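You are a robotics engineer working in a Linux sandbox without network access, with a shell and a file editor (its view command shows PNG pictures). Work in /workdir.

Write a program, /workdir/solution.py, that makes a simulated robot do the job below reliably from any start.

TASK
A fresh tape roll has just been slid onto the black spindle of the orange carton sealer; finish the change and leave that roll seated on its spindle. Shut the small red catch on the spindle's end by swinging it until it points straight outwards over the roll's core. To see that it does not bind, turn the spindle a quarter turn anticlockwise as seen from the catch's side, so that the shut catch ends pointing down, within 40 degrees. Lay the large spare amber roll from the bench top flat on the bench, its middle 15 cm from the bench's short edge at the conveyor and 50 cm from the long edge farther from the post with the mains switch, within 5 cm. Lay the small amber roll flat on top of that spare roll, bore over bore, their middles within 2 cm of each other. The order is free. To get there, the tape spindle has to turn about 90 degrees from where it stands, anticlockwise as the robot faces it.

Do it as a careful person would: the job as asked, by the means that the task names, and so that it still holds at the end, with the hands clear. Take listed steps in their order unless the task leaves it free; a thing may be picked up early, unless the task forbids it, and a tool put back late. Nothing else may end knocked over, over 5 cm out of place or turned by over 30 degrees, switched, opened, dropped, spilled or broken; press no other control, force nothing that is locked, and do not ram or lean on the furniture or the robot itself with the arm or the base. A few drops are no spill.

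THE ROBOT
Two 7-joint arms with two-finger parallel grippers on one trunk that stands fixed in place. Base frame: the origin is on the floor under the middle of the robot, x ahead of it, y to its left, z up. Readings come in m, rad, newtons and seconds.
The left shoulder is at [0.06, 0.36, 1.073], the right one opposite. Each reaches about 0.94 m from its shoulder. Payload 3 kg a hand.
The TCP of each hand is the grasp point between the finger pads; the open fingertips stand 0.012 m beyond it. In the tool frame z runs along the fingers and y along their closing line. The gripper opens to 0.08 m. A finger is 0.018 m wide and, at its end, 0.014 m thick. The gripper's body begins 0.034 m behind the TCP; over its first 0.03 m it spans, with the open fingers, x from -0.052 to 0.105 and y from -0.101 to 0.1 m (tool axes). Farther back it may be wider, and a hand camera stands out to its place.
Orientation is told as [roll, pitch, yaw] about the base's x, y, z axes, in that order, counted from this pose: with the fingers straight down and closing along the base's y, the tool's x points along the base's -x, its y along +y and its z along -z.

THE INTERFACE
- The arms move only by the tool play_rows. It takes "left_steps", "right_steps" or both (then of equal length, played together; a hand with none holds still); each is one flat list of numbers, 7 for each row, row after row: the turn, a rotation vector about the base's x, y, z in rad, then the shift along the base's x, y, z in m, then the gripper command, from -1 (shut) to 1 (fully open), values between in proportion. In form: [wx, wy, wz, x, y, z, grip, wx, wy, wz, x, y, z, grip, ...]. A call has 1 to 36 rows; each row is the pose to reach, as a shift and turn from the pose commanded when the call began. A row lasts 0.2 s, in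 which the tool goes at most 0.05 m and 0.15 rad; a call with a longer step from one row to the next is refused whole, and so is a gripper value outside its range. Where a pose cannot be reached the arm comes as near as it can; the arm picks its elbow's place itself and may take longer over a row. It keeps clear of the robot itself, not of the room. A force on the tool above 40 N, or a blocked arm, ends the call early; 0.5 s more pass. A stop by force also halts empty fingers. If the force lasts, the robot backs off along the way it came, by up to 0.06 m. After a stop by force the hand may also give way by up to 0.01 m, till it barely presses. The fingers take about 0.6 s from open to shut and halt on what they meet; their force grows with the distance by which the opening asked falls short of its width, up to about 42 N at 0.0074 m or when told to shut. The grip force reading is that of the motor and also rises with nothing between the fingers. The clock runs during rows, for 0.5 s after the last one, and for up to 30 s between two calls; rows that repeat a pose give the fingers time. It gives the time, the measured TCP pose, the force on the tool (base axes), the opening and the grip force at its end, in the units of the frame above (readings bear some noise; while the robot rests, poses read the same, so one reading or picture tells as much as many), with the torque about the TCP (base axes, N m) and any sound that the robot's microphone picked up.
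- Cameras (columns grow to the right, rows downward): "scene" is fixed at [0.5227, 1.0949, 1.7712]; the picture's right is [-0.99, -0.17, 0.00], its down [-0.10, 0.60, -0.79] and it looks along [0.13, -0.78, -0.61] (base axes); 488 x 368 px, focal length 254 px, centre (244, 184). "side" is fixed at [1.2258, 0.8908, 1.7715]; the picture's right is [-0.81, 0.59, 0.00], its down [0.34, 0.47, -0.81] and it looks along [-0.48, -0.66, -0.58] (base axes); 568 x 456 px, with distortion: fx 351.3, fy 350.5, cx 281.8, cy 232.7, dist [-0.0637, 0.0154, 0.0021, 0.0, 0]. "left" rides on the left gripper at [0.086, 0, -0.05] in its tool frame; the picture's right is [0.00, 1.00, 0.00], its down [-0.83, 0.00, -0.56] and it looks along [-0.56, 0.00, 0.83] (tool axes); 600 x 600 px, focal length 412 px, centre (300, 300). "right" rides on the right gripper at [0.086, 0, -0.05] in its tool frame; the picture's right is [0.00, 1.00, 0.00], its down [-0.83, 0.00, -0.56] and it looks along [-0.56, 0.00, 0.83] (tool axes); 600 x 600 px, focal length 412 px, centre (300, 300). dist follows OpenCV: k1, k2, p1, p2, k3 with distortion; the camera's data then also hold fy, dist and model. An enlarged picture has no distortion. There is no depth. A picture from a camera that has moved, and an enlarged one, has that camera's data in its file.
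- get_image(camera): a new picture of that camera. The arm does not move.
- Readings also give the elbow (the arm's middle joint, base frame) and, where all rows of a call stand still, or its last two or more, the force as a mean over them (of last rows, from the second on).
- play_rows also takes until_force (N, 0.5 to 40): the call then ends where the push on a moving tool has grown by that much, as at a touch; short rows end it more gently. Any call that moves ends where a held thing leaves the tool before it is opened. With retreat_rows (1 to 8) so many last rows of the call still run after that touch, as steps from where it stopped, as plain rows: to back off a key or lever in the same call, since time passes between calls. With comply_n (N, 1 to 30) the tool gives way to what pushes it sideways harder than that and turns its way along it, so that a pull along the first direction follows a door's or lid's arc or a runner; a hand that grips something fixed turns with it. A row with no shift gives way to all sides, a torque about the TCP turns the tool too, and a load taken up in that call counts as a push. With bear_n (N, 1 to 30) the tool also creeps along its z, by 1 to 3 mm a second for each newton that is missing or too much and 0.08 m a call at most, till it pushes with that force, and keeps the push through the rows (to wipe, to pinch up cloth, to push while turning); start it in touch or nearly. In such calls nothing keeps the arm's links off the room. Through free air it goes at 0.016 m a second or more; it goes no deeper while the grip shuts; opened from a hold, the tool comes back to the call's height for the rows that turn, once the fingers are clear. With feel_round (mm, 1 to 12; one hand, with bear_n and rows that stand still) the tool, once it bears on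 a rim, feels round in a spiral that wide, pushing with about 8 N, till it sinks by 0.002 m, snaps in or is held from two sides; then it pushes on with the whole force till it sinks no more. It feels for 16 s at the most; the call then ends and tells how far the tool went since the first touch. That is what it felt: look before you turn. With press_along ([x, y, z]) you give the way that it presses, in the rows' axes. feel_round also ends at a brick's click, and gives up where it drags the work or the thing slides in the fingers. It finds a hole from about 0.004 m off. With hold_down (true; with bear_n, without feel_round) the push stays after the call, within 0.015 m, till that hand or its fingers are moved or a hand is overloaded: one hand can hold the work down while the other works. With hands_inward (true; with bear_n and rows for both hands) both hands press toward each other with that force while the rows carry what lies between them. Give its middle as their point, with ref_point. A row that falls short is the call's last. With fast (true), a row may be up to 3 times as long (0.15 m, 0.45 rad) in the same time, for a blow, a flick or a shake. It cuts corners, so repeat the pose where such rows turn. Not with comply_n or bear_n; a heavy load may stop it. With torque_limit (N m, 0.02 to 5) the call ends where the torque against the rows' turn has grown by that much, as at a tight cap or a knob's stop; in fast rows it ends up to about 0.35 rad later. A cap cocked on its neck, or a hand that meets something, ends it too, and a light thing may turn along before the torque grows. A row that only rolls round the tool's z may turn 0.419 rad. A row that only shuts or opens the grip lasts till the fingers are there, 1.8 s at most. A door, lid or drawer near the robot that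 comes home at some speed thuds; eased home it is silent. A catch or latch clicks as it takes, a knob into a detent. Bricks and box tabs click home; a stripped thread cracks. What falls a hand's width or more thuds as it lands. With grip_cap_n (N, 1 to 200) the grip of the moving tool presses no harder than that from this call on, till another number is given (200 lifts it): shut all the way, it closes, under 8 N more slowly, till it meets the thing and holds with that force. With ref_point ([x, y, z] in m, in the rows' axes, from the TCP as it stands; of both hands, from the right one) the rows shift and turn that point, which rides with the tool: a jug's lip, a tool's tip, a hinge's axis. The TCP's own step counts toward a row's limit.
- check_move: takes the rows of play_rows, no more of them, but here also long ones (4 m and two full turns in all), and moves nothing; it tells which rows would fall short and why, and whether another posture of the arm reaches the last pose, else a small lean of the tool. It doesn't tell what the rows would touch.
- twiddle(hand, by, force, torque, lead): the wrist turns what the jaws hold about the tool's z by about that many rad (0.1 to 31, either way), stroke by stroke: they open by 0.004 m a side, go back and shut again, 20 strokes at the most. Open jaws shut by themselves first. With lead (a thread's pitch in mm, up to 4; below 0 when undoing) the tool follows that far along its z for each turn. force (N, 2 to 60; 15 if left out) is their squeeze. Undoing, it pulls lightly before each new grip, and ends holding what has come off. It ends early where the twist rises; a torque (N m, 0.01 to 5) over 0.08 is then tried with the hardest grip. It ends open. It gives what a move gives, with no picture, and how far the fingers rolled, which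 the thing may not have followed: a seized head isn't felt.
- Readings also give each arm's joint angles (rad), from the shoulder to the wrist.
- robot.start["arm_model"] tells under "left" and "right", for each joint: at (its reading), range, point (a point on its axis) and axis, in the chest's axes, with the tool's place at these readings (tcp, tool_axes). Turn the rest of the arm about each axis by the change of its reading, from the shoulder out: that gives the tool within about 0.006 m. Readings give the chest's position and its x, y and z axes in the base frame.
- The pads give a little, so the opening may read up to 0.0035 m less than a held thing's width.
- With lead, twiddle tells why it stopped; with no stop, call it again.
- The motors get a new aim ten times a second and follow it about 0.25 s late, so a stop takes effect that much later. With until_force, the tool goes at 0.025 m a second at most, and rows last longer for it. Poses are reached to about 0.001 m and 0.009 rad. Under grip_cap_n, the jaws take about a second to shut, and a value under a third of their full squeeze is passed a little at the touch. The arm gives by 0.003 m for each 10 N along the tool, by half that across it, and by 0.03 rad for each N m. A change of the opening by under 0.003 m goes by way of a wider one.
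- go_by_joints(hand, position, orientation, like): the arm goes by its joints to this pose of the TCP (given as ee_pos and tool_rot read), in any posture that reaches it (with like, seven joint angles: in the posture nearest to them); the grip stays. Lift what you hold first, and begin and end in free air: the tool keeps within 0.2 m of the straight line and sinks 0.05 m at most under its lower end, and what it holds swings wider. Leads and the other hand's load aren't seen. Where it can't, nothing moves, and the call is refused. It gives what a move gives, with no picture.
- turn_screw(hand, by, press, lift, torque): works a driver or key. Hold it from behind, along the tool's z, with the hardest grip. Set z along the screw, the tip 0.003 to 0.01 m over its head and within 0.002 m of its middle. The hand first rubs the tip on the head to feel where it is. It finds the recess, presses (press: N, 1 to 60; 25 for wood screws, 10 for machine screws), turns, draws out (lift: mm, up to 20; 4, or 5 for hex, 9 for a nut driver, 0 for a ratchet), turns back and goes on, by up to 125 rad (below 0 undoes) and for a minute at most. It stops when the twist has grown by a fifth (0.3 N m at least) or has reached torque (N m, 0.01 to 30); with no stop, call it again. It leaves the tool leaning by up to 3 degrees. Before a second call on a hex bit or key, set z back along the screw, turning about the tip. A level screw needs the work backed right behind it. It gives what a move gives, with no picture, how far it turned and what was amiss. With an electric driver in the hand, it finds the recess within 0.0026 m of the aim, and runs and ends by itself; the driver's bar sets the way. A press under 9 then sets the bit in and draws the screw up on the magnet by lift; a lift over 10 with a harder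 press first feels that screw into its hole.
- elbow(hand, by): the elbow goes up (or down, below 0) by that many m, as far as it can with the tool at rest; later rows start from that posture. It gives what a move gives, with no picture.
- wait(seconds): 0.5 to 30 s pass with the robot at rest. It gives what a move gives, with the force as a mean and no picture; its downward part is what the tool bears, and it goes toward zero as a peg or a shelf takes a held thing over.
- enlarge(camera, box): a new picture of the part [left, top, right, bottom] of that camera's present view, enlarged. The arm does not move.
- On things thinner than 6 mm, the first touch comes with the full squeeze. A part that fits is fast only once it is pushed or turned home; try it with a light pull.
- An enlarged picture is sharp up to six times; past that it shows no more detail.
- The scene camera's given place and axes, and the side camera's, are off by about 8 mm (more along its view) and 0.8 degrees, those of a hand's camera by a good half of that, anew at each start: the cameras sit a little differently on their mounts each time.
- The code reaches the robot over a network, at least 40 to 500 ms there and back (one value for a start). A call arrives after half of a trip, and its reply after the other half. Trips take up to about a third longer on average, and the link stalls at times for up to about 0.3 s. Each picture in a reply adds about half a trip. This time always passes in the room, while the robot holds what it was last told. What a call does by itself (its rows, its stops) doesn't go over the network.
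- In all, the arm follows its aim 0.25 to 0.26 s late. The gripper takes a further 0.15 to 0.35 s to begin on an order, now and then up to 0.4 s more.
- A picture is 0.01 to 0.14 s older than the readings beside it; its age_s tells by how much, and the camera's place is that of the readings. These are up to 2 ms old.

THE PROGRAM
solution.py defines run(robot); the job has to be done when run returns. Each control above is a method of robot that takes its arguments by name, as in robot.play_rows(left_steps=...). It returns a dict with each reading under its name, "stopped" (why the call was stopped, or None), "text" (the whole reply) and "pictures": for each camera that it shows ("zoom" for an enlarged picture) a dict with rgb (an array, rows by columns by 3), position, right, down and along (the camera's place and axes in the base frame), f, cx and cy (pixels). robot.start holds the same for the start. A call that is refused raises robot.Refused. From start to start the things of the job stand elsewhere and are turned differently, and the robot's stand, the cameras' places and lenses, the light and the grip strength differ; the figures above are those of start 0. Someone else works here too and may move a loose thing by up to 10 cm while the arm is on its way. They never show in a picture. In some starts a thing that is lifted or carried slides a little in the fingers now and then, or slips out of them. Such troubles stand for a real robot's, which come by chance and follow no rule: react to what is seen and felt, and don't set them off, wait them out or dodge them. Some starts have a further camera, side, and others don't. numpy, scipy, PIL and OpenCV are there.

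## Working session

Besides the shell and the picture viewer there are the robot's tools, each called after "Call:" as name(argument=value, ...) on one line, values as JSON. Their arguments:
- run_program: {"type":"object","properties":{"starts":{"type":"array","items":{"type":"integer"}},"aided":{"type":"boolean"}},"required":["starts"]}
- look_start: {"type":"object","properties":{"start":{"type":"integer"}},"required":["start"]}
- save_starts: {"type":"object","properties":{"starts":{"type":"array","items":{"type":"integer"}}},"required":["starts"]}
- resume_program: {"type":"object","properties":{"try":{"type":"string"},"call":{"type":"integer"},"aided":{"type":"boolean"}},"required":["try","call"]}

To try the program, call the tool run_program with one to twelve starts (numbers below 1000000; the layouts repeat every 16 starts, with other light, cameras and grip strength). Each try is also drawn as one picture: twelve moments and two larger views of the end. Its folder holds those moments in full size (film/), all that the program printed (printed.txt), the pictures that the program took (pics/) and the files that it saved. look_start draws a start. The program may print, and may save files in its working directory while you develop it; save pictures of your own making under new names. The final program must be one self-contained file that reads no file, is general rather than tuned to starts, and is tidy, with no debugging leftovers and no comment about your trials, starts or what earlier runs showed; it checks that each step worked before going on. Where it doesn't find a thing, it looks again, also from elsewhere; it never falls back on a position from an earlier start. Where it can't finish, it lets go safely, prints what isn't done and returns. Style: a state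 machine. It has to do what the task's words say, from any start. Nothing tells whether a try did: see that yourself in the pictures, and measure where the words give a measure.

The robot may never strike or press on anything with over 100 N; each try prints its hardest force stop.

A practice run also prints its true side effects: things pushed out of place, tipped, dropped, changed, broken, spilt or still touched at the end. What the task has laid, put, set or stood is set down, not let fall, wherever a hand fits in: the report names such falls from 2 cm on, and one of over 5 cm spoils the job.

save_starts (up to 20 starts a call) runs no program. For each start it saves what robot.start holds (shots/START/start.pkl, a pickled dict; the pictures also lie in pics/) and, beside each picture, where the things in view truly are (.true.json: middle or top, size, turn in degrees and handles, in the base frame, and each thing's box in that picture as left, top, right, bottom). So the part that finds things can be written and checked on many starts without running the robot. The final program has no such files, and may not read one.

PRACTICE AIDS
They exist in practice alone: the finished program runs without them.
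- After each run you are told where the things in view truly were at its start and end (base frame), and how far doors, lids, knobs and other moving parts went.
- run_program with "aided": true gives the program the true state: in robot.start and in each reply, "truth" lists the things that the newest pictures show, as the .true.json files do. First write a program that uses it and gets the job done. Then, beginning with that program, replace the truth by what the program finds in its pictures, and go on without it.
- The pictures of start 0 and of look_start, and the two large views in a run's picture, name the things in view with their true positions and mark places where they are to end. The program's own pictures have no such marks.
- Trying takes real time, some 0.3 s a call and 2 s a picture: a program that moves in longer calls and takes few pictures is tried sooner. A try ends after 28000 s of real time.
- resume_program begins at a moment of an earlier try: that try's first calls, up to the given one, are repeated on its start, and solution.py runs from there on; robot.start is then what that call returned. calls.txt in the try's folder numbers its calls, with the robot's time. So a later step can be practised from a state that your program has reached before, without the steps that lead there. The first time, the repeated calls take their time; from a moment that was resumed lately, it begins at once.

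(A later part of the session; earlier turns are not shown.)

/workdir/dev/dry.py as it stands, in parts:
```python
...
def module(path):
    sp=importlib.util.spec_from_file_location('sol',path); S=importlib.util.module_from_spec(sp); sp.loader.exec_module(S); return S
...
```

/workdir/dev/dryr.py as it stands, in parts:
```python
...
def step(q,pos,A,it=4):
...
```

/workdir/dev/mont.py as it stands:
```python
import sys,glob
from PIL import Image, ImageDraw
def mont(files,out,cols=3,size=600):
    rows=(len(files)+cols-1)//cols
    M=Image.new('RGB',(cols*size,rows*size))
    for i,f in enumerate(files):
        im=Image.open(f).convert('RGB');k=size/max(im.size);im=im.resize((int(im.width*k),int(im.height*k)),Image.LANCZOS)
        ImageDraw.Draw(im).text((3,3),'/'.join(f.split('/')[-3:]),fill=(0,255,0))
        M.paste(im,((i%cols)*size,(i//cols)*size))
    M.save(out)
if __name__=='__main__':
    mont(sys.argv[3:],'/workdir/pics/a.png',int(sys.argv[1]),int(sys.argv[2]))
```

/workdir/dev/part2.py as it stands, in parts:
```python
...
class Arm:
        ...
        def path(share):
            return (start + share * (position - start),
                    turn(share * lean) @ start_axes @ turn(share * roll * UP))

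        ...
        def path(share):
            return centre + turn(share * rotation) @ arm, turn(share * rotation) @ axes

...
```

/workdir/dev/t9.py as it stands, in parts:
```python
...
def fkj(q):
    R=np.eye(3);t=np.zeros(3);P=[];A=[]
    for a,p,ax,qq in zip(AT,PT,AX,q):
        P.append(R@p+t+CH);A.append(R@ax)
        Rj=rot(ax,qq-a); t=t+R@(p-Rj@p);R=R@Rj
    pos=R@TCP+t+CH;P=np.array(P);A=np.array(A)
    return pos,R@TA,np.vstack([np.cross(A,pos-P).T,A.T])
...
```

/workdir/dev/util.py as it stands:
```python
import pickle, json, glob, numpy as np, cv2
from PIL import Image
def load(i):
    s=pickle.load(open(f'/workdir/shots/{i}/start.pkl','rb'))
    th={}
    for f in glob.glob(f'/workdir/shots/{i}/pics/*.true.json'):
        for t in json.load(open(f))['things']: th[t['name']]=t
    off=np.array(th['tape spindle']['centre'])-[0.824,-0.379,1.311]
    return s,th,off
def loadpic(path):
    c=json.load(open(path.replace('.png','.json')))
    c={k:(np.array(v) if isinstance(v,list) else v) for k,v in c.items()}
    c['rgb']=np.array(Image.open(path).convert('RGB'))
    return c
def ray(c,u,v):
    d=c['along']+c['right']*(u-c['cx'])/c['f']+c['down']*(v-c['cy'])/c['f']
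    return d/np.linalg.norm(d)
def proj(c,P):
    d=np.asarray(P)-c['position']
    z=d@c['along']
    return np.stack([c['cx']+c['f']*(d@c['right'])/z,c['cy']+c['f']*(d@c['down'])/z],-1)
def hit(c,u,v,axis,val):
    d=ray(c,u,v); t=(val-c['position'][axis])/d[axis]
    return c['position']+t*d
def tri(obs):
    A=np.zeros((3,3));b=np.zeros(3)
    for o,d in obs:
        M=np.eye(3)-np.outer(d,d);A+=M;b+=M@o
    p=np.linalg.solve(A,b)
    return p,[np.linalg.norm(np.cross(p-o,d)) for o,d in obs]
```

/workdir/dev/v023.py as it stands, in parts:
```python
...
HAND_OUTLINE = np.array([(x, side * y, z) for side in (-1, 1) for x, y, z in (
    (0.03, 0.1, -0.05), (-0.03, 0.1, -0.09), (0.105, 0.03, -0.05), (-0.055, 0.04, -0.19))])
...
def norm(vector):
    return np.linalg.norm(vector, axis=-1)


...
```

Call:
run_program(starts=[2000,1,6,14,8,15], aided=true)

```text
start 2000: the program ran to its end; ended at 239 s after 119 calls; force stops 0; side effects: none; picture: runs/023_start2000/film.png
truly, at the start (base frame, m): tape spindle middle [0.824, -0.379, 1.311], turned to 0.0 degrees (shut 0.0, open 360.0); spare machine tape roll middle [0.635, 0.425, 0.74], turned -23.0 degrees; hand tape roll middle [0.666, 0.633, 0.74], turned -2.0 degrees
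truly, at the end (base frame, m): tape roll catch middle [0.775, -0.379, 1.281], turned to 0.0 degrees (shut 0.0, open 120.0); tape spindle middle [0.824, -0.379, 1.311], turned to 90.4 degrees (shut 0.0, open 360.0); spare machine tape roll middle [0.875, 0.466, 0.74], turned -24.0 degrees; hand tape roll middle [0.875, 0.466, 0.788], turned 1.0 degrees; large tape roll middle [0.823, -0.379, 1.309], turned 90.0 degrees; pressure wheel middle [0.676, -0.416, 0.946], turned to 0.0 degrees (shut 0.0, open 360.0); steel roller middle [0.804, 0.28, 0.691], turned to 0.0 degrees (shut 0.0, open 360.0); tape applying roller middle [0.819, -0.495, 0.976], turned to 0.0 degrees (shut 0.0, open 360.0); pressure wheel middle [0.676, -0.535, 0.946], turned to 0.0 degrees (shut 0.0, open 360.0); steel roller middle [0.804, 0.215, 0.691], turned to 0.0 degrees (shut 0.0, open 360.0)
truly, parts that move: tape spindle turns from 0 (shut) to 360 (open) degrees: 0 at the start, 0 to 90.4 on the way, 90.4 at the end; pressure wheel turns from 0 (shut) to 360 (open) degrees: 0 at the start, 0 to 0 on the way, 0 at the end; pressure wheel turns from 0 (shut) to 360 (open) degrees: 0 at the start, 0 to 0 on the way, 0 at the end; tape applying roller turns from 0 (shut) to 360 (open) degrees: 0 at the start, 0 to 0 on the way, 0 at the end; tape roll catch turns from 0 (shut) to 120 (open) degrees: 100 at the start, -0 to 100.2 on the way, 0 at the end; sprung roller arm slides from 0 (shut) to 20 (open) mm: -0 at the start, -0 to -0 on the way, -0 at the end; pressure wheel turns from 0 (shut) to 360 (open) degrees: 0 at the start, 0 to 0 on the way, 0 at the end; pressure wheel turns from 0 (shut) to 360 (open) degrees: 0 at the start, 0 to 0 on the way, 0 at the end

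start 1: the program ran to its end; ended at 290 s after 147 calls; force stops 0; side effects: none; picture: runs/023_start1/film.png
truly, at the start (base frame, m): tape roll catch middle [0.825, -0.359, 1.318], turned to 100.0 degrees (shut 0.0, open 120.0); tape spindle middle [0.874, -0.379, 1.311], turned to 0.0 degrees (shut 0.0, open 360.0); spare machine tape roll middle [0.66, 0.408, 0.74], turned 98.0 degrees; hand tape roll middle [0.694, 0.685, 0.74], turned -37.0 degrees; mains isolator middle [0.317, 0.07, 1.125], turned to 45.0 degrees (shut -45.0, open 45.0)
truly, at the end (base frame, m): tape roll catch middle [0.825, -0.38, 1.281], turned to 0.0 degrees (shut 0.0, open 120.0); tape spindle middle [0.874, -0.379, 1.311], turned to 90.6 degrees (shut 0.0, open 360.0); spare machine tape roll middle [0.921, 0.464, 0.74], turned 105.0 degrees; hand tape roll middle [0.921, 0.464, 0.788], turned -39.0 degrees; large tape roll middle [0.872, -0.38, 1.309], turned 90.0 degrees; pressure wheel middle [0.726, -0.416, 0.946], turned to 0.0 degrees (shut 0.0, open 360.0); steel roller middle [0.854, 0.28, 0.691], turned to 0.0 degrees (shut 0.0, open 360.0); pressure wheel middle [0.726, -0.536, 0.946], turned to 0.0 degrees (shut 0.0, open 360.0); steel roller middle [0.854, 0.215, 0.691], turned to 0.0 degrees (shut 0.0, open 360.0)
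truly, parts that move: tape roll catch turns from 0 (shut) to 120 (open) degrees: 100 at the start, -0 to 101.3 on the way, 0 at the end; tape spindle turns from 0 (shut) to 360 (open) degrees: 0 at the start, -1.8 to 90.6 on the way, 90.6 at the end; mains isolator turns from -45 (shut) to 45 (open) degrees: 45 at the start, 45 to 45 on the way, 45 at the end; pressure wheel turns from 0 (shut) to 360 (open) degrees: 0 at the start, 0 to 0 on the way, 0 at the end; pressure wheel turns from 0 (shut) to 360 (open) degrees: 0 at the start, 0 to 0 on the way, 0 at the end; sprung roller arm slides from 0 (shut) to 20 (open) mm: -0 at the start, -0 to -0 on the way, -0 at the end; tape applying roller turns from 0 (shut) to 360 (open) degrees: 0 at the start, 0 to 0 on the way, 0 at the end; pressure wheel turns from 0 (shut) to 360 (open) degrees: 0 at the start, 0 to 0 on the way, 0 at the end

start 6: the program ran to its end; ended at 258 s after 119 calls; force stops 0; side effects: none; picture: runs/023_start6/film.png
truly, at the start (base frame, m): tape roll catch middle [0.825, -0.409, 1.318], turned to 100.0 degrees (shut 0.0, open 120.0); tape spindle middle [0.874, -0.429, 1.311], turned to 0.0 degrees (shut 0.0, open 360.0); spare machine tape roll middle [0.694, 0.502, 0.74], turned -50.0 degrees; hand tape roll middle [0.708, 0.752, 0.74], turned -177.0 degrees; mains isolator middle [0.317, 0.02, 1.125], turned to 45.0 degrees (shut -45.0, open 45.0)
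truly, at the end (base frame, m): tape roll catch middle [0.825, -0.429, 1.281], turned to -0.0 degrees (shut 0.0, open 120.0); tape spindle middle [0.874, -0.429, 1.311], turned to 89.7 degrees (shut 0.0, open 360.0); spare machine tape roll middle [0.924, 0.416, 0.74], turned -47.0 degrees; hand tape roll middle [0.925, 0.416, 0.788], turned 138.0 degrees; large tape roll middle [0.873, -0.43, 1.309], turned 90.0 degrees; pressure wheel middle [0.726, -0.466, 0.946], turned to 0.0 degrees (shut 0.0, open 360.0); steel roller middle [0.854, 0.23, 0.691], turned to 0.0 degrees (shut 0.0, open 360.0); steel roller middle [0.854, 0.165, 0.691], turned to 0.0 degrees (shut 0.0, open 360.0)
truly, parts that move: tape roll catch turns from 0 (shut) to 120 (open) degrees: 100 at the start, -0 to 100 on the way, -0 at the end; tape spindle turns from 0 (shut) to 360 (open) degrees: 0 at the start, 0 to 89.7 on the way, 89.7 at the end; mains isolator turns from -45 (shut) to 45 (open) degrees: 45 at the start, 45 to 45 on the way, 45 at the end; pressure wheel turns from 0 (shut) to 360 (open) degrees: 0 at the start, 0 to 0 on the way, 0 at the end; pressure wheel turns from 0 (shut) to 360 (open) degrees: 0 at the start, 0 to 0 on the way, 0 at the end; pressure wheel turns from 0 (shut) to 360 (open) degrees: 0 at the start, 0 to 0 on the way, 0 at the end; sprung roller arm slides from 0 (shut) to 20 (open) mm: -0 at the start, -0 to -0 on the way, -0 at the end; tape applying roller turns from 0 (shut) to 360 (open) degrees: 0 at the start, 0 to 0 on the way, 0 at the end

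start 14: the program ran to its end; ended at 240 s after 119 calls; force stops 0; side effects: none; picture: runs/023_start14/film.png
truly, at the start (base frame, m): tape roll catch middle [0.775, -0.409, 1.318], turned to 100.0 degrees (shut 0.0, open 120.0); tape spindle middle [0.824, -0.429, 1.311], turned to 0.0 degrees (shut 0.0, open 360.0); spare machine tape roll middle [0.595, 0.398, 0.74], turned -35.0 degrees; hand tape roll middle [0.576, 0.666, 0.74], turned 92.0 degrees
truly, at the end (base frame, m): tape roll catch middle [0.775, -0.43, 1.281], turned to 0.0 degrees (shut 0.0, open 120.0); tape spindle middle [0.824, -0.429, 1.311], turned to 90.5 degrees (shut 0.0, open 360.0); spare machine tape roll middle [0.882, 0.416, 0.74], turned -28.0 degrees; hand tape roll middle [0.88, 0.416, 0.788], turned 91.0 degrees; large tape roll middle [0.823, -0.43, 1.309], turned 90.0 degrees; pressure wheel middle [0.676, -0.466, 0.946], turned to 0.0 degrees (shut 0.0, open 360.0); steel roller middle [0.804, 0.23, 0.691], turned to 0.0 degrees (shut 0.0, open 360.0); tape applying roller middle [0.819, -0.546, 0.976], turned to 0.0 degrees (shut 0.0, open 360.0); pressure wheel middle [0.676, -0.586, 0.946], turned to 0.0 degrees (shut 0.0, open 360.0); steel roller middle [0.804, 0.165, 0.691], turned to 0.0 degrees (shut 0.0, open 360.0)
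truly, parts that move: tape roll catch turns from 0 (shut) to 120 (open) degrees: 100 at the start, -0 to 100.6 on the way, 0 at the end; tape spindle turns from 0 (shut) to 360 (open) degrees: 0 at the start, 0 to 90.5 on the way, 90.5 at the end; pressure wheel turns from 0 (shut) to 360 (open) degrees: 0 at the start, 0 to 0 on the way, 0 at the end; pressure wheel turns from 0 (shut) to 360 (open) degrees: 0 at the start, 0 to 0 on the way, 0 at the end; tape applying roller turns from 0 (shut) to 360 (open) degrees: 0 at the start, 0 to 0 on the way, 0 at the end; pressure wheel turns from 0 (shut) to 360 (open) degrees: 0 at the start, 0 to 0 on the way, 0 at the end; sprung roller arm slides from 0 (shut) to 20 (open) mm: -0 at the start, -0 to -0 on the way, -0 at the end; pressure wheel turns from 0 (shut) to 360 (open) degrees: 0 at the start, 0 to 0 on the way, 0 at the end

start 8: the program ran to its end; ended at 284 s after 128 calls; force stops 1, the hardest at 40 N; side effects: none; picture: runs/023_start8/film.png
truly, at the start (base frame, m): tape roll catch middle [0.775, -0.409, 1.318], turned to 100.0 degrees (shut 0.0, open 120.0); tape spindle middle [0.824, -0.429, 1.311], turned to 0.0 degrees (shut 0.0, open 360.0); spare machine tape roll middle [0.66, 0.484, 0.74], turned -35.0 degrees; hand tape roll middle [0.613, 0.731, 0.74], turned -135.0 degrees; mains isolator middle [0.267, 0.02, 1.125], turned to 45.0 degrees (shut -45.0, open 45.0)
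truly, at the end (base frame, m): tape roll catch middle [0.775, -0.43, 1.281], turned to 0.1 degrees (shut 0.0, open 120.0); tape spindle middle [0.824, -0.429, 1.311], turned to 90.7 degrees (shut 0.0, open 360.0); spare machine tape roll middle [0.876, 0.417, 0.74], turned -38.0 degrees; hand tape roll middle [0.877, 0.418, 0.788], turned -133.0 degrees; large tape roll middle [0.823, -0.43, 1.309], turned 90.0 degrees; pressure wheel middle [0.676, -0.466, 0.946], turned to 0.0 degrees (shut 0.0, open 360.0); steel roller middle [0.804, 0.23, 0.691], turned to 0.0 degrees (shut 0.0, open 360.0); pressure wheel middle [0.676, -0.586, 0.946], turned to 0.0 degrees (shut 0.0, open 360.0); steel roller middle [0.804, 0.165, 0.691], turned to 0.0 degrees (shut 0.0, open 360.0)
truly, parts that move: tape roll catch turns from 0 (shut) to 120 (open) degrees: 100 at the start, 0 to 100.2 on the way, 0.1 at the end; tape spindle turns from 0 (shut) to 360 (open) degrees: 0 at the start, 0 to 90.7 on the way, 90.7 at the end; mains isolator turns from -45 (shut) to 45 (open) degrees: 45 at the start, 45 to 45 on the way, 45 at the end; pressure wheel turns from 0 (shut) to 360 (open) degrees: 0 at the start, 0 to 0 on the way, 0 at the end; pressure wheel turns from 0 (shut) to 360 (open) degrees: 0 at the start, 0 to 0 on the way, 0 at the end; sprung roller arm slides from 0 (shut) to 20 (open) mm: -0 at the start, -0 to -0 on the way, -0 at the end; tape applying roller turns from 0 (shut) to 360 (open) degrees: 0 at the start, 0 to 0 on the way, 0 at the end; pressure wheel turns from 0 (shut) to 360 (open) degrees: 0 at the start, 0 to 0 on the way, 0 at the end
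begin: the right arm was stopped on its way
begin: the right arm was stopped on its way
begin: the right arm was stopped on its way
begin: the right arm was stopped on its way
begin: the right arm was stopped on its way
begin: the right arm was stopped on its way
begin: the right arm was stopped on its way
begin: the right arm was stopped on its way
begin: the right arm was stopped on its way

start 15: the program ran to its end; ended at 284 s after 121 calls; force stops 0; side effects: none; picture: runs/023_start15/film.png
truly, at the start (base frame, m): tape roll catch middle [0.775, -0.409, 1.318], turned to 100.0 degrees (shut 0.0, open 120.0); tape spindle middle [0.824, -0.429, 1.311], turned to 0.0 degrees (shut 0.0, open 360.0); spare machine tape roll middle [0.612, 0.368, 0.74], turned -104.0 degrees; hand tape roll middle [0.539, 0.618, 0.74], turned 70.0 degrees; mains isolator middle [0.267, 0.02, 1.125], turned to 45.0 degrees (shut -45.0, open 45.0)
truly, at the end (base frame, m): tape roll catch middle [0.775, -0.43, 1.281], turned to -0.0 degrees (shut 0.0, open 120.0); tape spindle middle [0.824, -0.429, 1.311], turned to 91.4 degrees (shut 0.0, open 360.0); spare machine tape roll middle [0.878, 0.419, 0.74], turned -99.0 degrees; hand tape roll middle [0.877, 0.42, 0.788], turned -56.0 degrees; large tape roll middle [0.822, -0.43, 1.309], turned 90.0 degrees; pressure wheel middle [0.676, -0.466, 0.946], turned to 0.0 degrees (shut 0.0, open 360.0); steel roller middle [0.804, 0.23, 0.691], turned to 0.0 degrees (shut 0.0, open 360.0); tape applying roller middle [0.819, -0.546, 0.976], turned to 0.0 degrees (shut 0.0, open 360.0); pressure wheel middle [0.676, -0.586, 0.946], turned to 0.0 degrees (shut 0.0, open 360.0); steel roller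 middle [0.804, 0.165, 0.691], turned to 0.0 degrees (shut 0.0, open 360.0)
truly, parts that move: tape roll catch turns from 0 (shut) to 120 (open) degrees: 100 at the start, 0 to 101.5 on the way, -0 at the end; tape spindle turns from 0 (shut) to 360 (open) degrees: 0 at the start, 0 to 91.4 on the way, 91.4 at the end; mains isolator turns from -45 (shut) to 45 (open) degrees: 45 at the start, 45 to 45 on the way, 45 at the end; pressure wheel turns from 0 (shut) to 360 (open) degrees: 0 at the start, 0 to 0 on the way, 0 at the end; pressure wheel turns from 0 (shut) to 360 (open) degrees: 0 at the start, 0 to 0 on the way, 0 at the end; tape applying roller turns from 0 (shut) to 360 (open) degrees: 0 at the start, 0 to 0 on the way, 0 at the end; sprung roller arm slides from 0 (shut) to 20 (open) mm: -0 at the start, -0 to -0 on the way, -0 at the end; pressure wheel turns from 0 (shut) to 360 (open) degrees: 0 at the start, 0 to 0 on the way, 0 at the end
```

```bash
cd /workdir; head -40 runs/023_start8/log.txt | cut -c1-260; grep -n -i -E "stopped|heard|blocked" runs/023_start8/replies.txt | head -12 | cut -c1-300; for s in 2000 1 6 14 15; do echo $s; grep -E "JOINTS r|^ +r .* \{\}.*gap 0.0[78]" runs/023_start$s/log.txt | sed -E 's/ M \[[^]]*\]//; s/ F \[[^]]*\]//' | sed -n '1,2p;8,9p' | cut -c1-170; grep -m1 -A4 "^inspect" runs/023_start$s/log.txt | grep "   ="; done
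```

```text
      r 3.3 12 {} [0.4716, -0.3805, 1.4342] F [0.6, -0.9, 0.5] M [0.01, 0.0, 0.03] gap 0.0801 q [-1.442, 0.681, 2.274, 1.271, -0.658, 2.239, 0.513]  
      l 6.9 14 {} [0.309, 0.4509, 1.4824] F [0.6, -0.3, 0.9] M [0.03, 0.06, 0.0] gap 0.0799 q [0.433, -0.564, -0.34, 1.398, -0.234, 2.267, -0.01]  
begin
      JOINTS r 10.5 [0.6346, -0.2342, 1.3792] q [-0.34, -0.093, 0.855, 1.801, -1.443, 1.449, 1.04] elbow [0.106, -0.3149, 1.3939] stopped (right hand): the arm was blocked; the commanded pose is now the measured one
   SETBACK the right arm was stopped on its way
recover
begin
      JOINTS r 11.7 [0.6342, -0.2367, 1.3804] q [-0.344, -0.105, 0.85, 1.81, -1.443, 1.435, 1.044] elbow [0.1013, -0.3121, 1.3913] stopped (right hand): the arm was blocked; the commanded pose is now the measured one
   SETBACK the right arm was stopped on its way
recover
begin
      JOINTS r 13.0 [0.6339, -0.2394, 1.3838] q [-0.347, -0.115, 0.843, 1.817, -1.452, 1.424, 1.051] elbow [0.096, -0.3062, 1.393] stopped (right hand): the arm was blocked; the commanded pose is now the measured one
   SETBACK the right arm was stopped on its way
recover
begin
      JOINTS r 14.3 [0.634, -0.2422, 1.387] q [-0.351, -0.124, 0.834, 1.824, -1.461, 1.412, 1.058] elbow [0.0943, -0.3076, 1.3933] stopped (right hand): the arm was blocked (hand on something outside); the commanded pose is now the measured one
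   SETBACK the right arm was stopped on its way
recover
begin
      JOINTS r 15.6 [0.6323, -0.2449, 1.3929] q [-0.353, -0.138, 0.827, 1.829, -1.471, 1.398, 1.07] elbow [0.0933, -0.307, 1.3924] stopped (right hand): the arm was blocked; the commanded pose is now the measured one
   SETBACK the right arm was stopped on its way
recover
begin
      JOINTS r 16.9 [0.6296, -0.2486, 1.3986] q [-0.354, -0.166, 0.81, 1.848, -1.482, 1.372, 1.08] elbow [0.0825, -0.308, 1.3951] stopped (right hand): the arm was blocked (hand on something outside); the commanded pose is now the measured one
   SETBACK the right arm was stopped on its way
recover
begin
      JOINTS r 18.2 [0.6264, -0.2505, 1.4055] q [-0.354, -0.185, 0.801, 1.857, -1.496, 1.354, 1.093] elbow [0.0817, -0.3029, 1.3966] stopped (right hand): the arm was blocked; the commanded pose is now the measured one
   SETBACK the right arm was stopped on its way
recover
begin
      JOINTS r 19.7 [0.621, -0.2522, 1.418] q [-0.33, -0.222, 0.756, 1.881, -1.524, 1.314, 1.115] elbow [0.0675, -0.3053, 1.3931] stopped (right hand): the arm was blocked; the commanded pose is now the measured one
   SETBACK the right arm was stopped on its way
recover
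begin
      JOINTS r 21.3 [0.6086, -0.2573, 1.4414] q [-0.234, -0.284, 0.635, 1.923, -1.585, 1.25, 1.157] elbow [0.049, -0.305, 1.3959] stopped (right hand): the force on the tool passed its limit at 40 N (the readings are from after the stop); the commanded pose is
   SETBACK the right arm was stopped on its way
recover
begin
      JOINTS r 24.6 [0.5596, -0.3803, 1.3121] q [0.906, -0.915, -0.838, 2.416, -2.403, 0.393, 1.792] elbow [-0.023, -0.5689, 1.3091] 
64:stopped (right hand): the arm was blocked; the commanded pose is now the measured one
87:stopped (right hand): the arm was blocked; the commanded pose is now the measured one
110:stopped (right hand): the arm was blocked; the commanded pose is now the measured one
133:stopped (right hand): the arm was blocked (hand on something outside); the commanded pose is now the measured one
156:stopped (right hand): the arm was blocked; the commanded pose is now the measured one
179:stopped (right hand): the arm was blocked (hand on something outside); the commanded pose is now the measured one
202:stopped (right hand): the arm was blocked; the commanded pose is now the measured one
225:stopped (right hand): the arm was blocked; the commanded pose is now the measured one
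248:stopped (right hand): the force on the tool passed its limit at 40 N (the readings are from after the stop); the commanded pose is now the measured one
629:heard: click
1462:stopped in row 6 (left hand): the force on the tool changed by as much as was asked; the commanded pose now lies on the row's line, as far along as the tool got
1932:stopped in row 6 (left hand): the force on the tool changed by as much as was asked; the commanded pose now lies on the row's line, as far along as the tool got
2000
      r 2.7 8 {} [0.3023, -0.379, 1.4352] gap 0.0799 q [-0.401, -0.679, 0.134, 1.689, 0.098, 2.124, -0.244]  
      JOINTS r 9.6 [0.56, -0.3798, 1.3133] q [1.011, -1.019, -0.89, 2.44, -2.346, 0.483, 1.639] elbow [-0.0138, -0.6003, 1.2844] 
      r 30.1 14 {} [0.6224, -0.3171, 1.3462] gap 0.0799 q [0.454, -0.403, -0.377, 2.105, -2.609, 0.197, -1.716]  
      r 33.1 5 {} [0.6798, -0.371, 1.3154] gap 0.0799 q [1.384, -0.757, -1.199, 2.039, -2.864, 0.344, -1.854]  
   = [ 0.7974 -0.3796  1.3087] 179.9666755698828 100.32553488107988
1
      r 2.2 8 {} [0.3025, -0.3793, 1.4359] gap 0.08 q [-0.525, -0.689, 0.183, 1.682, 0.136, 2.135, -0.309]  
      JOINTS r 9.6 [0.5601, -0.3794, 1.3127] q [1.009, -1.019, -0.888, 2.442, -2.36, 0.487, 1.658] elbow [-0.0139, -0.5985, 1.2844] 
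      r 29.9 14 {} [0.6618, -0.3156, 1.3431] gap 0.08 q [0.681, -0.311, -0.586, 2.004, -2.615, 0.225, -1.737]  
      r 32.6 5 {} [0.729, -0.3715, 1.315] gap 0.08 q [1.602, -0.752, -1.37, 1.869, -2.854, 0.321, -1.901]  
   = [ 0.8476 -0.3787  1.3083] 179.0753088943676 100.60485438781168
6
      r 2.9 11 {} [0.3873, -0.3809, 1.4339] gap 0.0799 q [0.325, -0.473, -0.222, 1.552, -0.112, 2.053, 0.073]  
      JOINTS r 9.4 [0.5602, -0.3798, 1.3128] q [1.012, -1.023, -0.892, 2.442, -2.361, 0.487, 1.651] elbow [-0.0146, -0.599, 1.2823] 
      r 30.6 14 {} [0.6667, -0.3745, 1.3363] gap 0.0799 q [0.951, -0.401, -0.909, 1.99, -2.663, 0.202, -1.829]  
      r 33.8 5 {} [0.7331, -0.4225, 1.3158] gap 0.0799 q [1.611, -0.908, -1.382, 1.815, -2.852, 0.26, -2.065]  
   = [ 0.8489 -0.4288  1.3086] 179.75343684179975 99.40617768315548
14
      r 2.7 9 {} [0.2922, -0.3798, 1.4352] gap 0.0798 q [-0.417, -0.703, 0.133, 1.702, 0.101, 2.136, -0.262]  
      JOINTS r 9.3 [0.5595, -0.3797, 1.3127] q [1.007, -1.021, -0.887, 2.443, -2.358, 0.489, 1.651] elbow [-0.0146, -0.5961, 1.2825] 
      r 29.7 14 {} [0.6208, -0.3662, 1.3442] gap 0.0798 q [0.7, -0.485, -0.667, 2.105, -2.651, 0.178, -1.826]  
      r 32.2 5 {} [0.68, -0.4226, 1.3158] gap 0.0798 q [1.403, -0.908, -1.246, 1.995, -2.854, 0.276, -2.018]  
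   = [ 0.7977 -0.4293  1.3086] 179.52613081782562 100.01849849710182
15
      r 3.2 12 {} [0.3179, -0.3806, 1.4636] gap 0.0799 q [0.34, -0.581, -0.187, 1.524, -0.124, 2.189, 0.112]  
      JOINTS r 10.3 [0.5606, -0.3801, 1.3126] q [1.012, -1.021, -0.89, 2.44, -2.354, 0.489, 1.651] elbow [-0.0139, -0.5985, 1.2827] 
      r 34.8 14 {} [0.6215, -0.3691, 1.3459] gap 0.0799 q [0.686, -0.48, -0.661, 2.1, -2.644, 0.175, -1.827]  
      r 38.3 5 {} [0.6801, -0.4213, 1.315] gap 0.0799 q [1.401, -0.901, -1.246, 1.997, -2.862, 0.276, -1.998]  
   = [ 0.7986 -0.4288  1.3085] 179.54396494309202 100.65763173494396
```

```bash
cd /workdir; ls runs/023_start8/film; python3 dev/mont.py 2 640 $(ls runs/023_start8/film/*.png | head -4)
```

```text
00_0s.png
01_18s.png
02_38s.png
03_57s.png
04_76s.png
05_95s.png
06_115s.png
07_142s.png
08_173s.png
09_209s.png
10_253s.png
11_284s.png
```

```bash
cd /workdir; python3 - <<'EOF'
from PIL import Image
a=Image.open('runs/023_start8/film/01_18s.png'); print(a.size)
b=Image.open('start0/pics/000_side.png')
w,h=a.size
A=a.crop((w//5,0,w*4//5,h*3//5)).resize((w*3//5*3,h*3//5*3),Image.LANCZOS)
A.save('pics/a.png')
import sys; sys.path.insert(0,'dev')
from util import *
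for i in range(16):
    s,th,off=load(i); print(i,s['right_ee_pos'],s['right_joint angles'],'|',s['left_ee_pos'],s['left_joint angles'])
EOF
```

```text
(640, 400)
0 [0.3764, -0.1636, 1.4345] [0.332, -0.335, 0.15, 1.445, 0.056, 2.028, 0.497] | [0.4241, 0.2353, 1.4345] [0.099, -0.298, 0.162, 1.41, 0.052, 2.025, 0.278]
1 [0.3019, -0.5502, 1.4345] [-0.553, -0.508, -0.061, 1.592, -0.033, 2.058, -0.621] | [0.2995, 0.1523, 1.4632] [0.454, -0.422, 0.148, 1.421, 0.072, 2.138, 0.628]
2 [0.3196, -0.1032, 1.4732] [0.574, -0.251, 0.145, 1.234, 0.044, 2.157, 0.738] | [0.5304, 0.1789, 1.4345] [0.3, 0.154, 0.084, 0.876, -0.016, 2.112, 0.375]
3 [0.2944, -0.5599, 1.4344] [-0.496, -0.513, -0.113, 1.592, -0.063, 2.059, -0.625] | [0.3098, 0.1297, 1.4345] [0.499, -0.429, 0.148, 1.525, 0.068, 2.04, 0.665]
4 [0.302, -0.5501, 1.4544] [-0.445, -0.466, -0.12, 1.489, -0.063, 2.115, -0.586] | [0.4245, 0.2345, 1.4345] [0.11, -0.297, 0.155, 1.408, 0.051, 2.025, 0.281]
5 [0.315, -0.1165, 1.4346] [0.524, -0.393, 0.15, 1.496, 0.065, 2.035, 0.691] | [0.4271, 0.2301, 1.4343] [0.213, -0.281, 0.091, 1.398, 0.028, 2.023, 0.312]
6 [0.3877, -0.1355, 1.4344] [0.457, -0.258, 0.105, 1.375, 0.03, 2.023, 0.572] | [0.417, 0.2481, 1.4345] [0.108, -0.33, 0.133, 1.442, 0.047, 2.026, 0.255]
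7 [0.3189, -0.1049, 1.4346] [0.569, -0.36, 0.136, 1.468, 0.054, 2.03, 0.721] | [0.3111, 0.1268, 1.4344] [0.546, -0.419, 0.124, 1.518, 0.056, 2.039, 0.684]
8 [0.4731, -0.1086, 1.4347] [-0.632, 0.333, 1.637, 0.998, -0.394, 2.129, 0.791] | [0.31, 0.1289, 1.4841] [0.496, -0.293, 0.162, 1.234, 0.058, 2.197, 0.686]
9 [0.3176, -0.1093, 1.4543] [0.567, -0.323, 0.136, 1.368, 0.049, 2.093, 0.721] | [0.4502, 0.1813, 1.4607] [0.318, -0.073, 0.101, 1.084, 0.009, 2.131, 0.424]
10 [0.316, -0.114, 1.4637] [0.421, -0.318, 0.227, 1.325, 0.084, 2.126, 0.679] | [0.3402, 0.2297, 1.4697] [0.152, -0.428, 0.157, 1.401, 0.079, 2.162, 0.339]
11 [0.2988, -0.5544, 1.4345] [-0.438, -0.515, -0.133, 1.592, -0.073, 2.059, -0.588] | [0.4395, 0.2057, 1.4343] [0.19, -0.222, 0.15, 1.337, 0.037, 2.025, 0.353]
12 [0.3036, -0.1441, 1.4901] [0.576, -0.314, 0.094, 1.232, 0.037, 2.222, 0.688] | [0.3673, 0.1832, 1.4346] [0.241, -0.391, 0.178, 1.491, 0.075, 2.035, 0.438]
13 [0.3138, -0.1202, 1.4658] [0.44, -0.328, 0.204, 1.33, 0.079, 2.133, 0.675] | [0.3092, 0.1311, 1.4345] [0.504, -0.431, 0.143, 1.527, 0.066, 2.04, 0.665]
14 [0.2939, -0.5603, 1.4345] [-0.461, -0.515, -0.133, 1.592, -0.073, 2.059, -0.613] | [0.4199, 0.2431, 1.4344] [0.12, -0.316, 0.133, 1.429, 0.045, 2.026, 0.267]
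15 [0.3176, -0.1103, 1.463] [0.426, -0.309, 0.229, 1.319, 0.082, 2.122, 0.688] | [0.4386, 0.2078, 1.4345] [0.176, -0.227, 0.157, 1.34, 0.038, 2.025, 0.347]
```

View /workdir/pics/a.png

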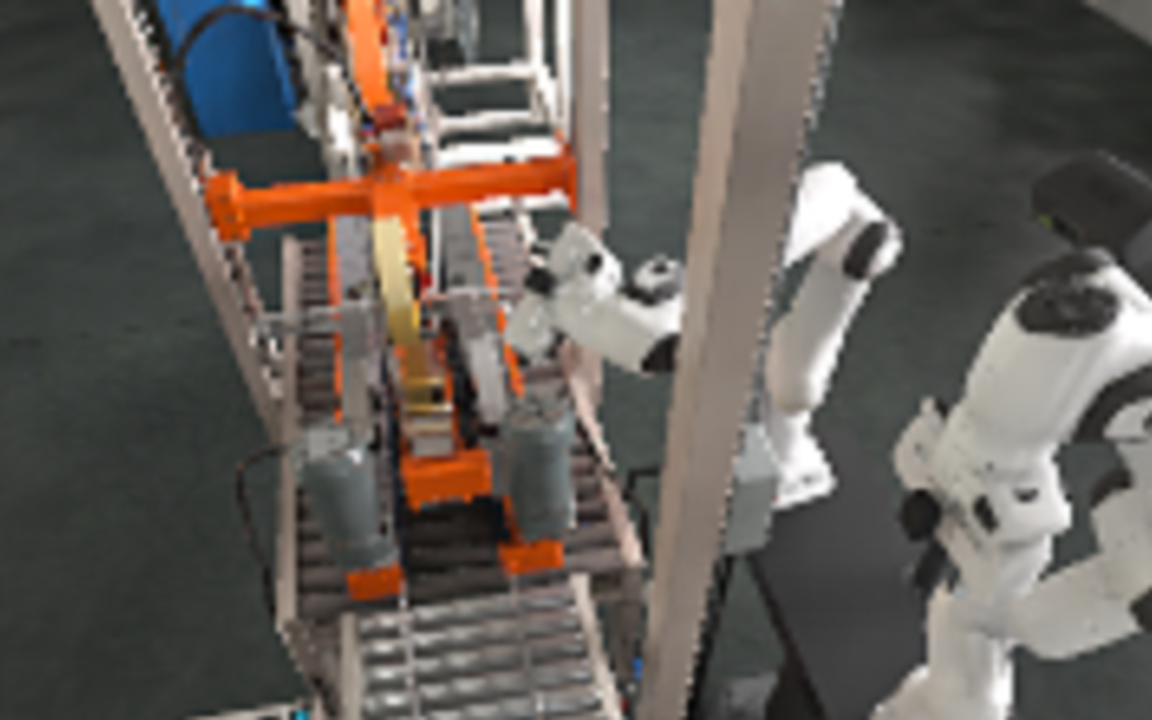

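```bash
cd /workdir/dev; cat > t16.py <<'EOF'
import warnings; warnings.simplefilter('ignore')
from dryr import *
S=module('v023.py')
np.set_printoptions(precision=2,suppress=True,linewidth=200)
def extent(a,b):
    pts=[]
    for t in np.linspace(0,1,25):
        p,A,P=fk('right',a+t*(b-a),True); pts.append(np.vstack([p+S.HAND_OUTLINE@A.T,P[3],P[5],P[6],p]))
    pts=np.array(pts); return 'hand y %.2f..%.2f wrist y %.2f..%.2f elbow y %.2f..%.2f tcp x<%.2f z %.2f..%.2f'%(pts[:,:8,1].min(),pts[:,:8,1].max(),pts[:,9:11,1].min(),pts[:,9:11,1].max(),pts[:,8,1].min(),pts[:,8,1].max(),pts[:,-1,0].max(),pts[:,-1,2].min(),pts[:,-1,2].max())
def mirror(q): q=q.copy(); q[1]*=-1; q[[0,2]]-=np.pi*np.sign(q[[0,2]]); return q
if __name__=='__main__':
    q=np.array([-0.34,-0.093,0.855,1.801,-1.443,1.449,1.04]); p,A,P=fk('right',q,True); print('stuck: wrist',P[5],'flange',P[6],'hand',(p+S.HAND_OUTLINE@A.T).max(0))
    old=np.array([0.9,-0.91,-0.83,2.41,-2.4,0.39,1.8]); new=np.array([1.01,-1.02,-0.89,2.44,-2.35,0.48,1.64])
    q8=np.array([-1.442,0.681,2.274,1.271,-0.658,2.239,0.513]); print('elbow',fk('right',q8,True)[2][3])
    for name,a in (('8',q8),('0',np.array([0.332,-0.473,-0.222,1.552,-0.112,2.053,0.073])),('1',np.array([-0.525,-0.689,0.183,1.682,0.136,2.135,-0.309]))):
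        for n,b in (('old',old),('new',new),('mirror',mirror(new))): print(name,n,extent(a,b))
EOF
python3 t16.py
```

```text
stuck: wrist [ 0.45 -0.12  1.41] flange [ 0.58 -0.15  1.39] hand [ 0.66 -0.04  1.47]
elbow [ 0.14 -0.51  1.35]
8 old hand y -0.48..-0.06 wrist y -0.47..-0.13 elbow y -0.57..-0.31 tcp x<0.66 z 1.30..1.48
8 new hand y -0.49..-0.05 wrist y -0.47..-0.11 elbow y -0.60..-0.31 tcp x<0.64 z 1.30..1.51
8 mirror hand y -0.55..-0.28 wrist y -0.47..-0.38 elbow y -0.60..-0.51 tcp x<0.62 z 1.31..1.43
0 old hand y -0.59..-0.28 wrist y -0.50..-0.38 elbow y -0.57..-0.40 tcp x<0.57 z 1.32..1.45
0 new hand y -0.60..-0.28 wrist y -0.51..-0.38 elbow y -0.60..-0.40 tcp x<0.57 z 1.31..1.44
0 mirror hand y -0.49..-0.27 wrist y -0.47..-0.30 elbow y -0.60..-0.34 tcp x<0.68 z 1.03..1.43
1 old hand y -0.64..-0.28 wrist y -0.55..-0.35 elbow y -0.57..-0.28 tcp x<0.56 z 1.32..1.48
1 new hand y -0.65..-0.28 wrist y -0.56..-0.35 elbow y -0.60..-0.28 tcp x<0.56 z 1.31..1.47
1 mirror hand y -0.60..-0.28 wrist y -0.52..-0.35 elbow y -0.60..-0.28 tcp x<0.66 z 1.06..1.44
```

```bash
cd /workdir; python3 - <<'EOF'
from PIL import Image
a=Image.open('shots/0/pics/000_scene.png').convert('RGB').crop((130,0,370,180)).resize((720,540),Image.LANCZOS)
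b=Image.open('shots/0/pics/000_side.png').convert('RGB').crop((120,30,360,210)).resize((720,540),Image.LANCZOS)
c=Image.new('RGB',(1440,540)); c.paste(a,(0,0)); c.paste(b,(720,0)); c.save('pics/a.png')
EOF
```

```text
(no output)
```

View /workdir/pics/a.png

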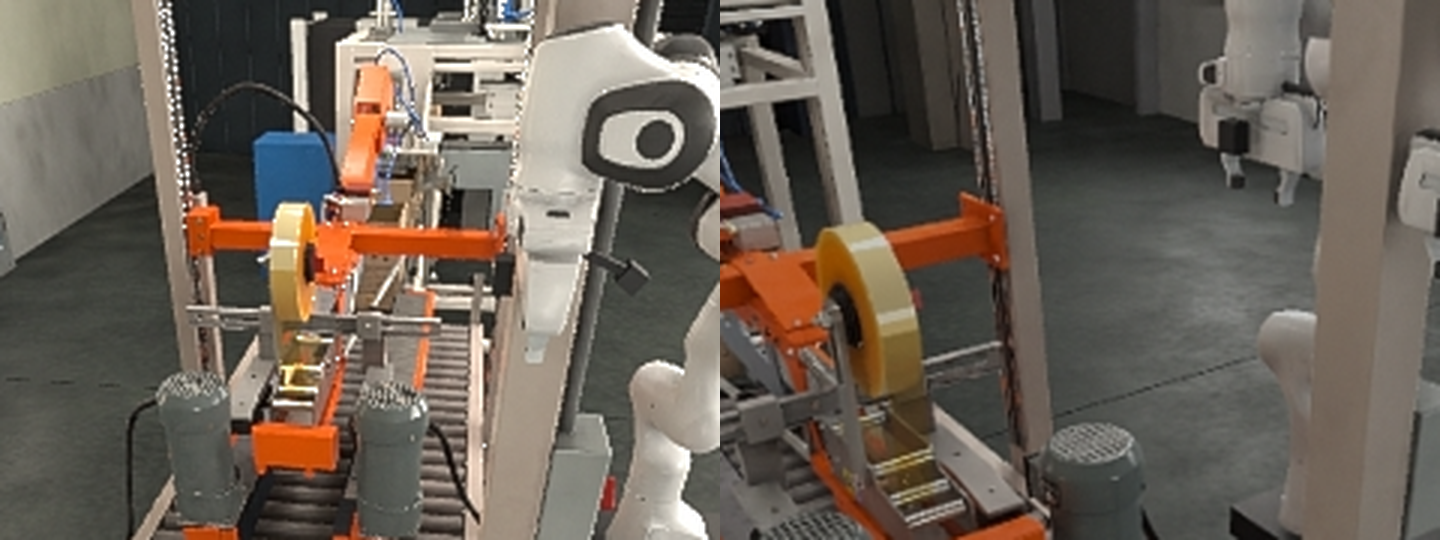

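```bash
cd /workdir/dev; cat > t17.py <<'EOF'
import warnings; warnings.simplefilter('ignore')
from t16 import *
a=loadpic('../shots/0/pics/000_scene.png'); b=loadpic('../shots/0/pics/000_side.png')
b['f']=351.3*0.99
print(tri([(a['position'],ray(a,297.3,77.3)),(b['position'],ray(b,208.3,106))]))
import dryr
for X,Y in ((0,-0.38),(0,-0.33),(0.36,-0.33)):
  print(X,Y)
  for i in range(16):
    q=np.array(STARTS[i]); p=fkj(q)[0]; e=np.array([X or p[0],Y,p[2]])
    for t in np.linspace(0,1,20): q=step(q,p+t*(e-p),R0)
    new=np.array([1.01,-1.02,-0.89,2.44,-2.35,0.48,1.64]); tgt=min((new,mirror(new)),key=lambda o:np.linalg.norm(o-q))
    P=np.array([np.vstack([(lambda p,A,_:np.vstack([p+S.HAND_OUTLINE@A.T,p+0.012*A[:,2]]))(*fkj(q+t*(tgt-q)))]) for t in np.linspace(0,1,25)]).reshape(-1,3)
    if i in (0,1,2,3,6,8,10): print('  ',i,q,extent(q,tgt),'rightmost',P[P[:,1].argmin()])
EOF
python3 t17.py
```

```text
(array([ 0.47, -0.77,  1.28]), [np.float64(0.006211457086028489), np.float64(0.006211457086028461)])
0 -0.38
   0 [ 0.25 -0.5  -0.17  1.57 -0.09  2.06  0.05] hand y -0.61..-0.28 wrist y -0.51..-0.38 elbow y -0.60..-0.39 tcp x<0.57 z 1.31..1.44 rightmost [ 0.39 -0.61  1.45]
   1 [-0.53 -0.69  0.18  1.69  0.14  2.13 -0.31] hand y -0.65..-0.28 wrist y -0.55..-0.35 elbow y -0.60..-0.28 tcp x<0.56 z 1.31..1.46 rightmost [ 0.3  -0.65  1.47]
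   2 [ 0.5  -0.57 -0.25  1.47 -0.17  2.22  0.18] hand y -0.61..-0.28 wrist y -0.52..-0.38 elbow y -0.60..-0.43 tcp x<0.57 z 1.31..1.47 rightmost [ 0.39 -0.61  1.46]
   3 [-0.47 -0.71  0.16  1.7   0.12  2.14 -0.29] hand y -0.65..-0.28 wrist y -0.55..-0.35 elbow y -0.60..-0.28 tcp x<0.56 z 1.31..1.46 rightmost [ 0.31 -0.65  1.47]
   6 [ 0.35 -0.47 -0.23  1.55 -0.12  2.05  0.08] hand y -0.60..-0.28 wrist y -0.51..-0.38 elbow y -0.60..-0.40 tcp x<0.57 z 1.31..1.44 rightmost [ 0.4  -0.6   1.45]
   8 [-1.42  0.69  2.27  1.26 -0.67  2.25  0.52] hand y -0.55..-0.28 wrist y -0.47..-0.38 elbow y -0.60..-0.51 tcp x<0.62 z 1.31..1.43 rightmost [ 0.52 -0.55  1.41]
   10 [ 0.36 -0.59 -0.19  1.53 -0.13  2.19  0.13] hand y -0.61..-0.28 wrist y -0.52..-0.38 elbow y -0.60..-0.41 tcp x<0.57 z 1.31..1.46 rightmost [ 0.38 -0.61  1.46]
0 -0.33
   0 [ 0.27 -0.48 -0.1   1.57 -0.05  2.05  0.16] hand y -0.59..-0.23 wrist y -0.49..-0.33 elbow y -0.60..-0.39 tcp x<0.57 z 1.31..1.45 rightmost [ 0.41 -0.59  1.44]
   1 [-0.52 -0.72  0.26  1.68  0.2   2.15 -0.22] hand y -0.63..-0.23 wrist y -0.54..-0.31 elbow y -0.60..-0.27 tcp x<0.56 z 1.31..1.47 rightmost [ 0.32 -0.63  1.47]
   2 [ 0.51 -0.55 -0.18  1.47 -0.11  2.21  0.29] hand y -0.59..-0.23 wrist y -0.49..-0.33 elbow y -0.60..-0.42 tcp x<0.57 z 1.31..1.47 rightmost [ 0.41 -0.59  1.45]
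   3 [-0.47 -0.73  0.23  1.69  0.19  2.15 -0.2 ] hand y -0.63..-0.23 wrist y -0.54..-0.31 elbow y -0.60..-0.27 tcp x<0.56 z 1.31..1.47 rightmost [ 0.32 -0.63  1.46]
   6 [ 0.37 -0.46 -0.16  1.55 -0.08  2.05  0.19] hand y -0.58..-0.23 wrist y -0.48..-0.33 elbow y -0.60..-0.40 tcp x<0.57 z 1.31..1.44 rightmost [ 0.42 -0.58  1.44]
   8 [-1.36  0.64  2.26  1.27 -0.62  2.21  0.6 ] hand y -0.53..-0.23 wrist y -0.47..-0.33 elbow y -0.60..-0.49 tcp x<0.63 z 1.31..1.43 rightmost [ 0.53 -0.53  1.39]
   10 [ 0.37 -0.57 -0.11  1.53 -0.07  2.18  0.23] hand y -0.59..-0.23 wrist y -0.49..-0.33 elbow y -0.60..-0.41 tcp x<0.57 z 1.31..1.46 rightmost [ 0.4  -0.59  1.45]
0.36 -0.33
   0 [ 0.27 -0.53 -0.09  1.6  -0.05  2.06  0.17] hand y -0.59..-0.23 wrist y -0.49..-0.33 elbow y -0.60..-0.39 tcp x<0.57 z 1.31..1.44 rightmost [ 0.4  -0.59  1.44]
   1 [-0.51 -0.57  0.31  1.6   0.19  2.09 -0.15] hand y -0.62..-0.23 wrist y -0.52..-0.32 elbow y -0.60..-0.29 tcp x<0.56 z 1.31..1.49 rightmost [ 0.34 -0.62  1.48]
   2 [ 0.48 -0.45 -0.21  1.4  -0.11  2.18  0.23] hand y -0.59..-0.23 wrist y -0.49..-0.33 elbow y -0.60..-0.40 tcp x<0.57 z 1.31..1.47 rightmost [ 0.42 -0.59  1.45]
   3 [-0.45 -0.56  0.28  1.6   0.17  2.08 -0.13] hand y -0.61..-0.23 wrist y -0.52..-0.32 elbow y -0.60..-0.30 tcp x<0.56 z 1.31..1.48 rightmost [ 0.35 -0.61  1.47]
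   6 [ 0.38 -0.53 -0.15  1.6  -0.09  2.07  0.21] hand y -0.58..-0.23 wrist y -0.48..-0.33 elbow y -0.60..-0.40 tcp x<0.57 z 1.31..1.44 rightmost [ 0.41 -0.58  1.44]
   8 [-1.49  0.87  2.6   1.54 -0.56  2.31  0.88] hand y -0.50..-0.23 wrist y -0.47..-0.33 elbow y -0.60..-0.55 tcp x<0.59 z 1.31..1.43 rightmost [ 0.47 -0.5   1.45]
   10 [ 0.34 -0.46 -0.13  1.45 -0.07  2.15  0.19] hand y -0.59..-0.23 wrist y -0.50..-0.33 elbow y -0.60..-0.39 tcp x<0.57 z 1.31..1.46 rightmost [ 0.4  -0.59  1.46]
```

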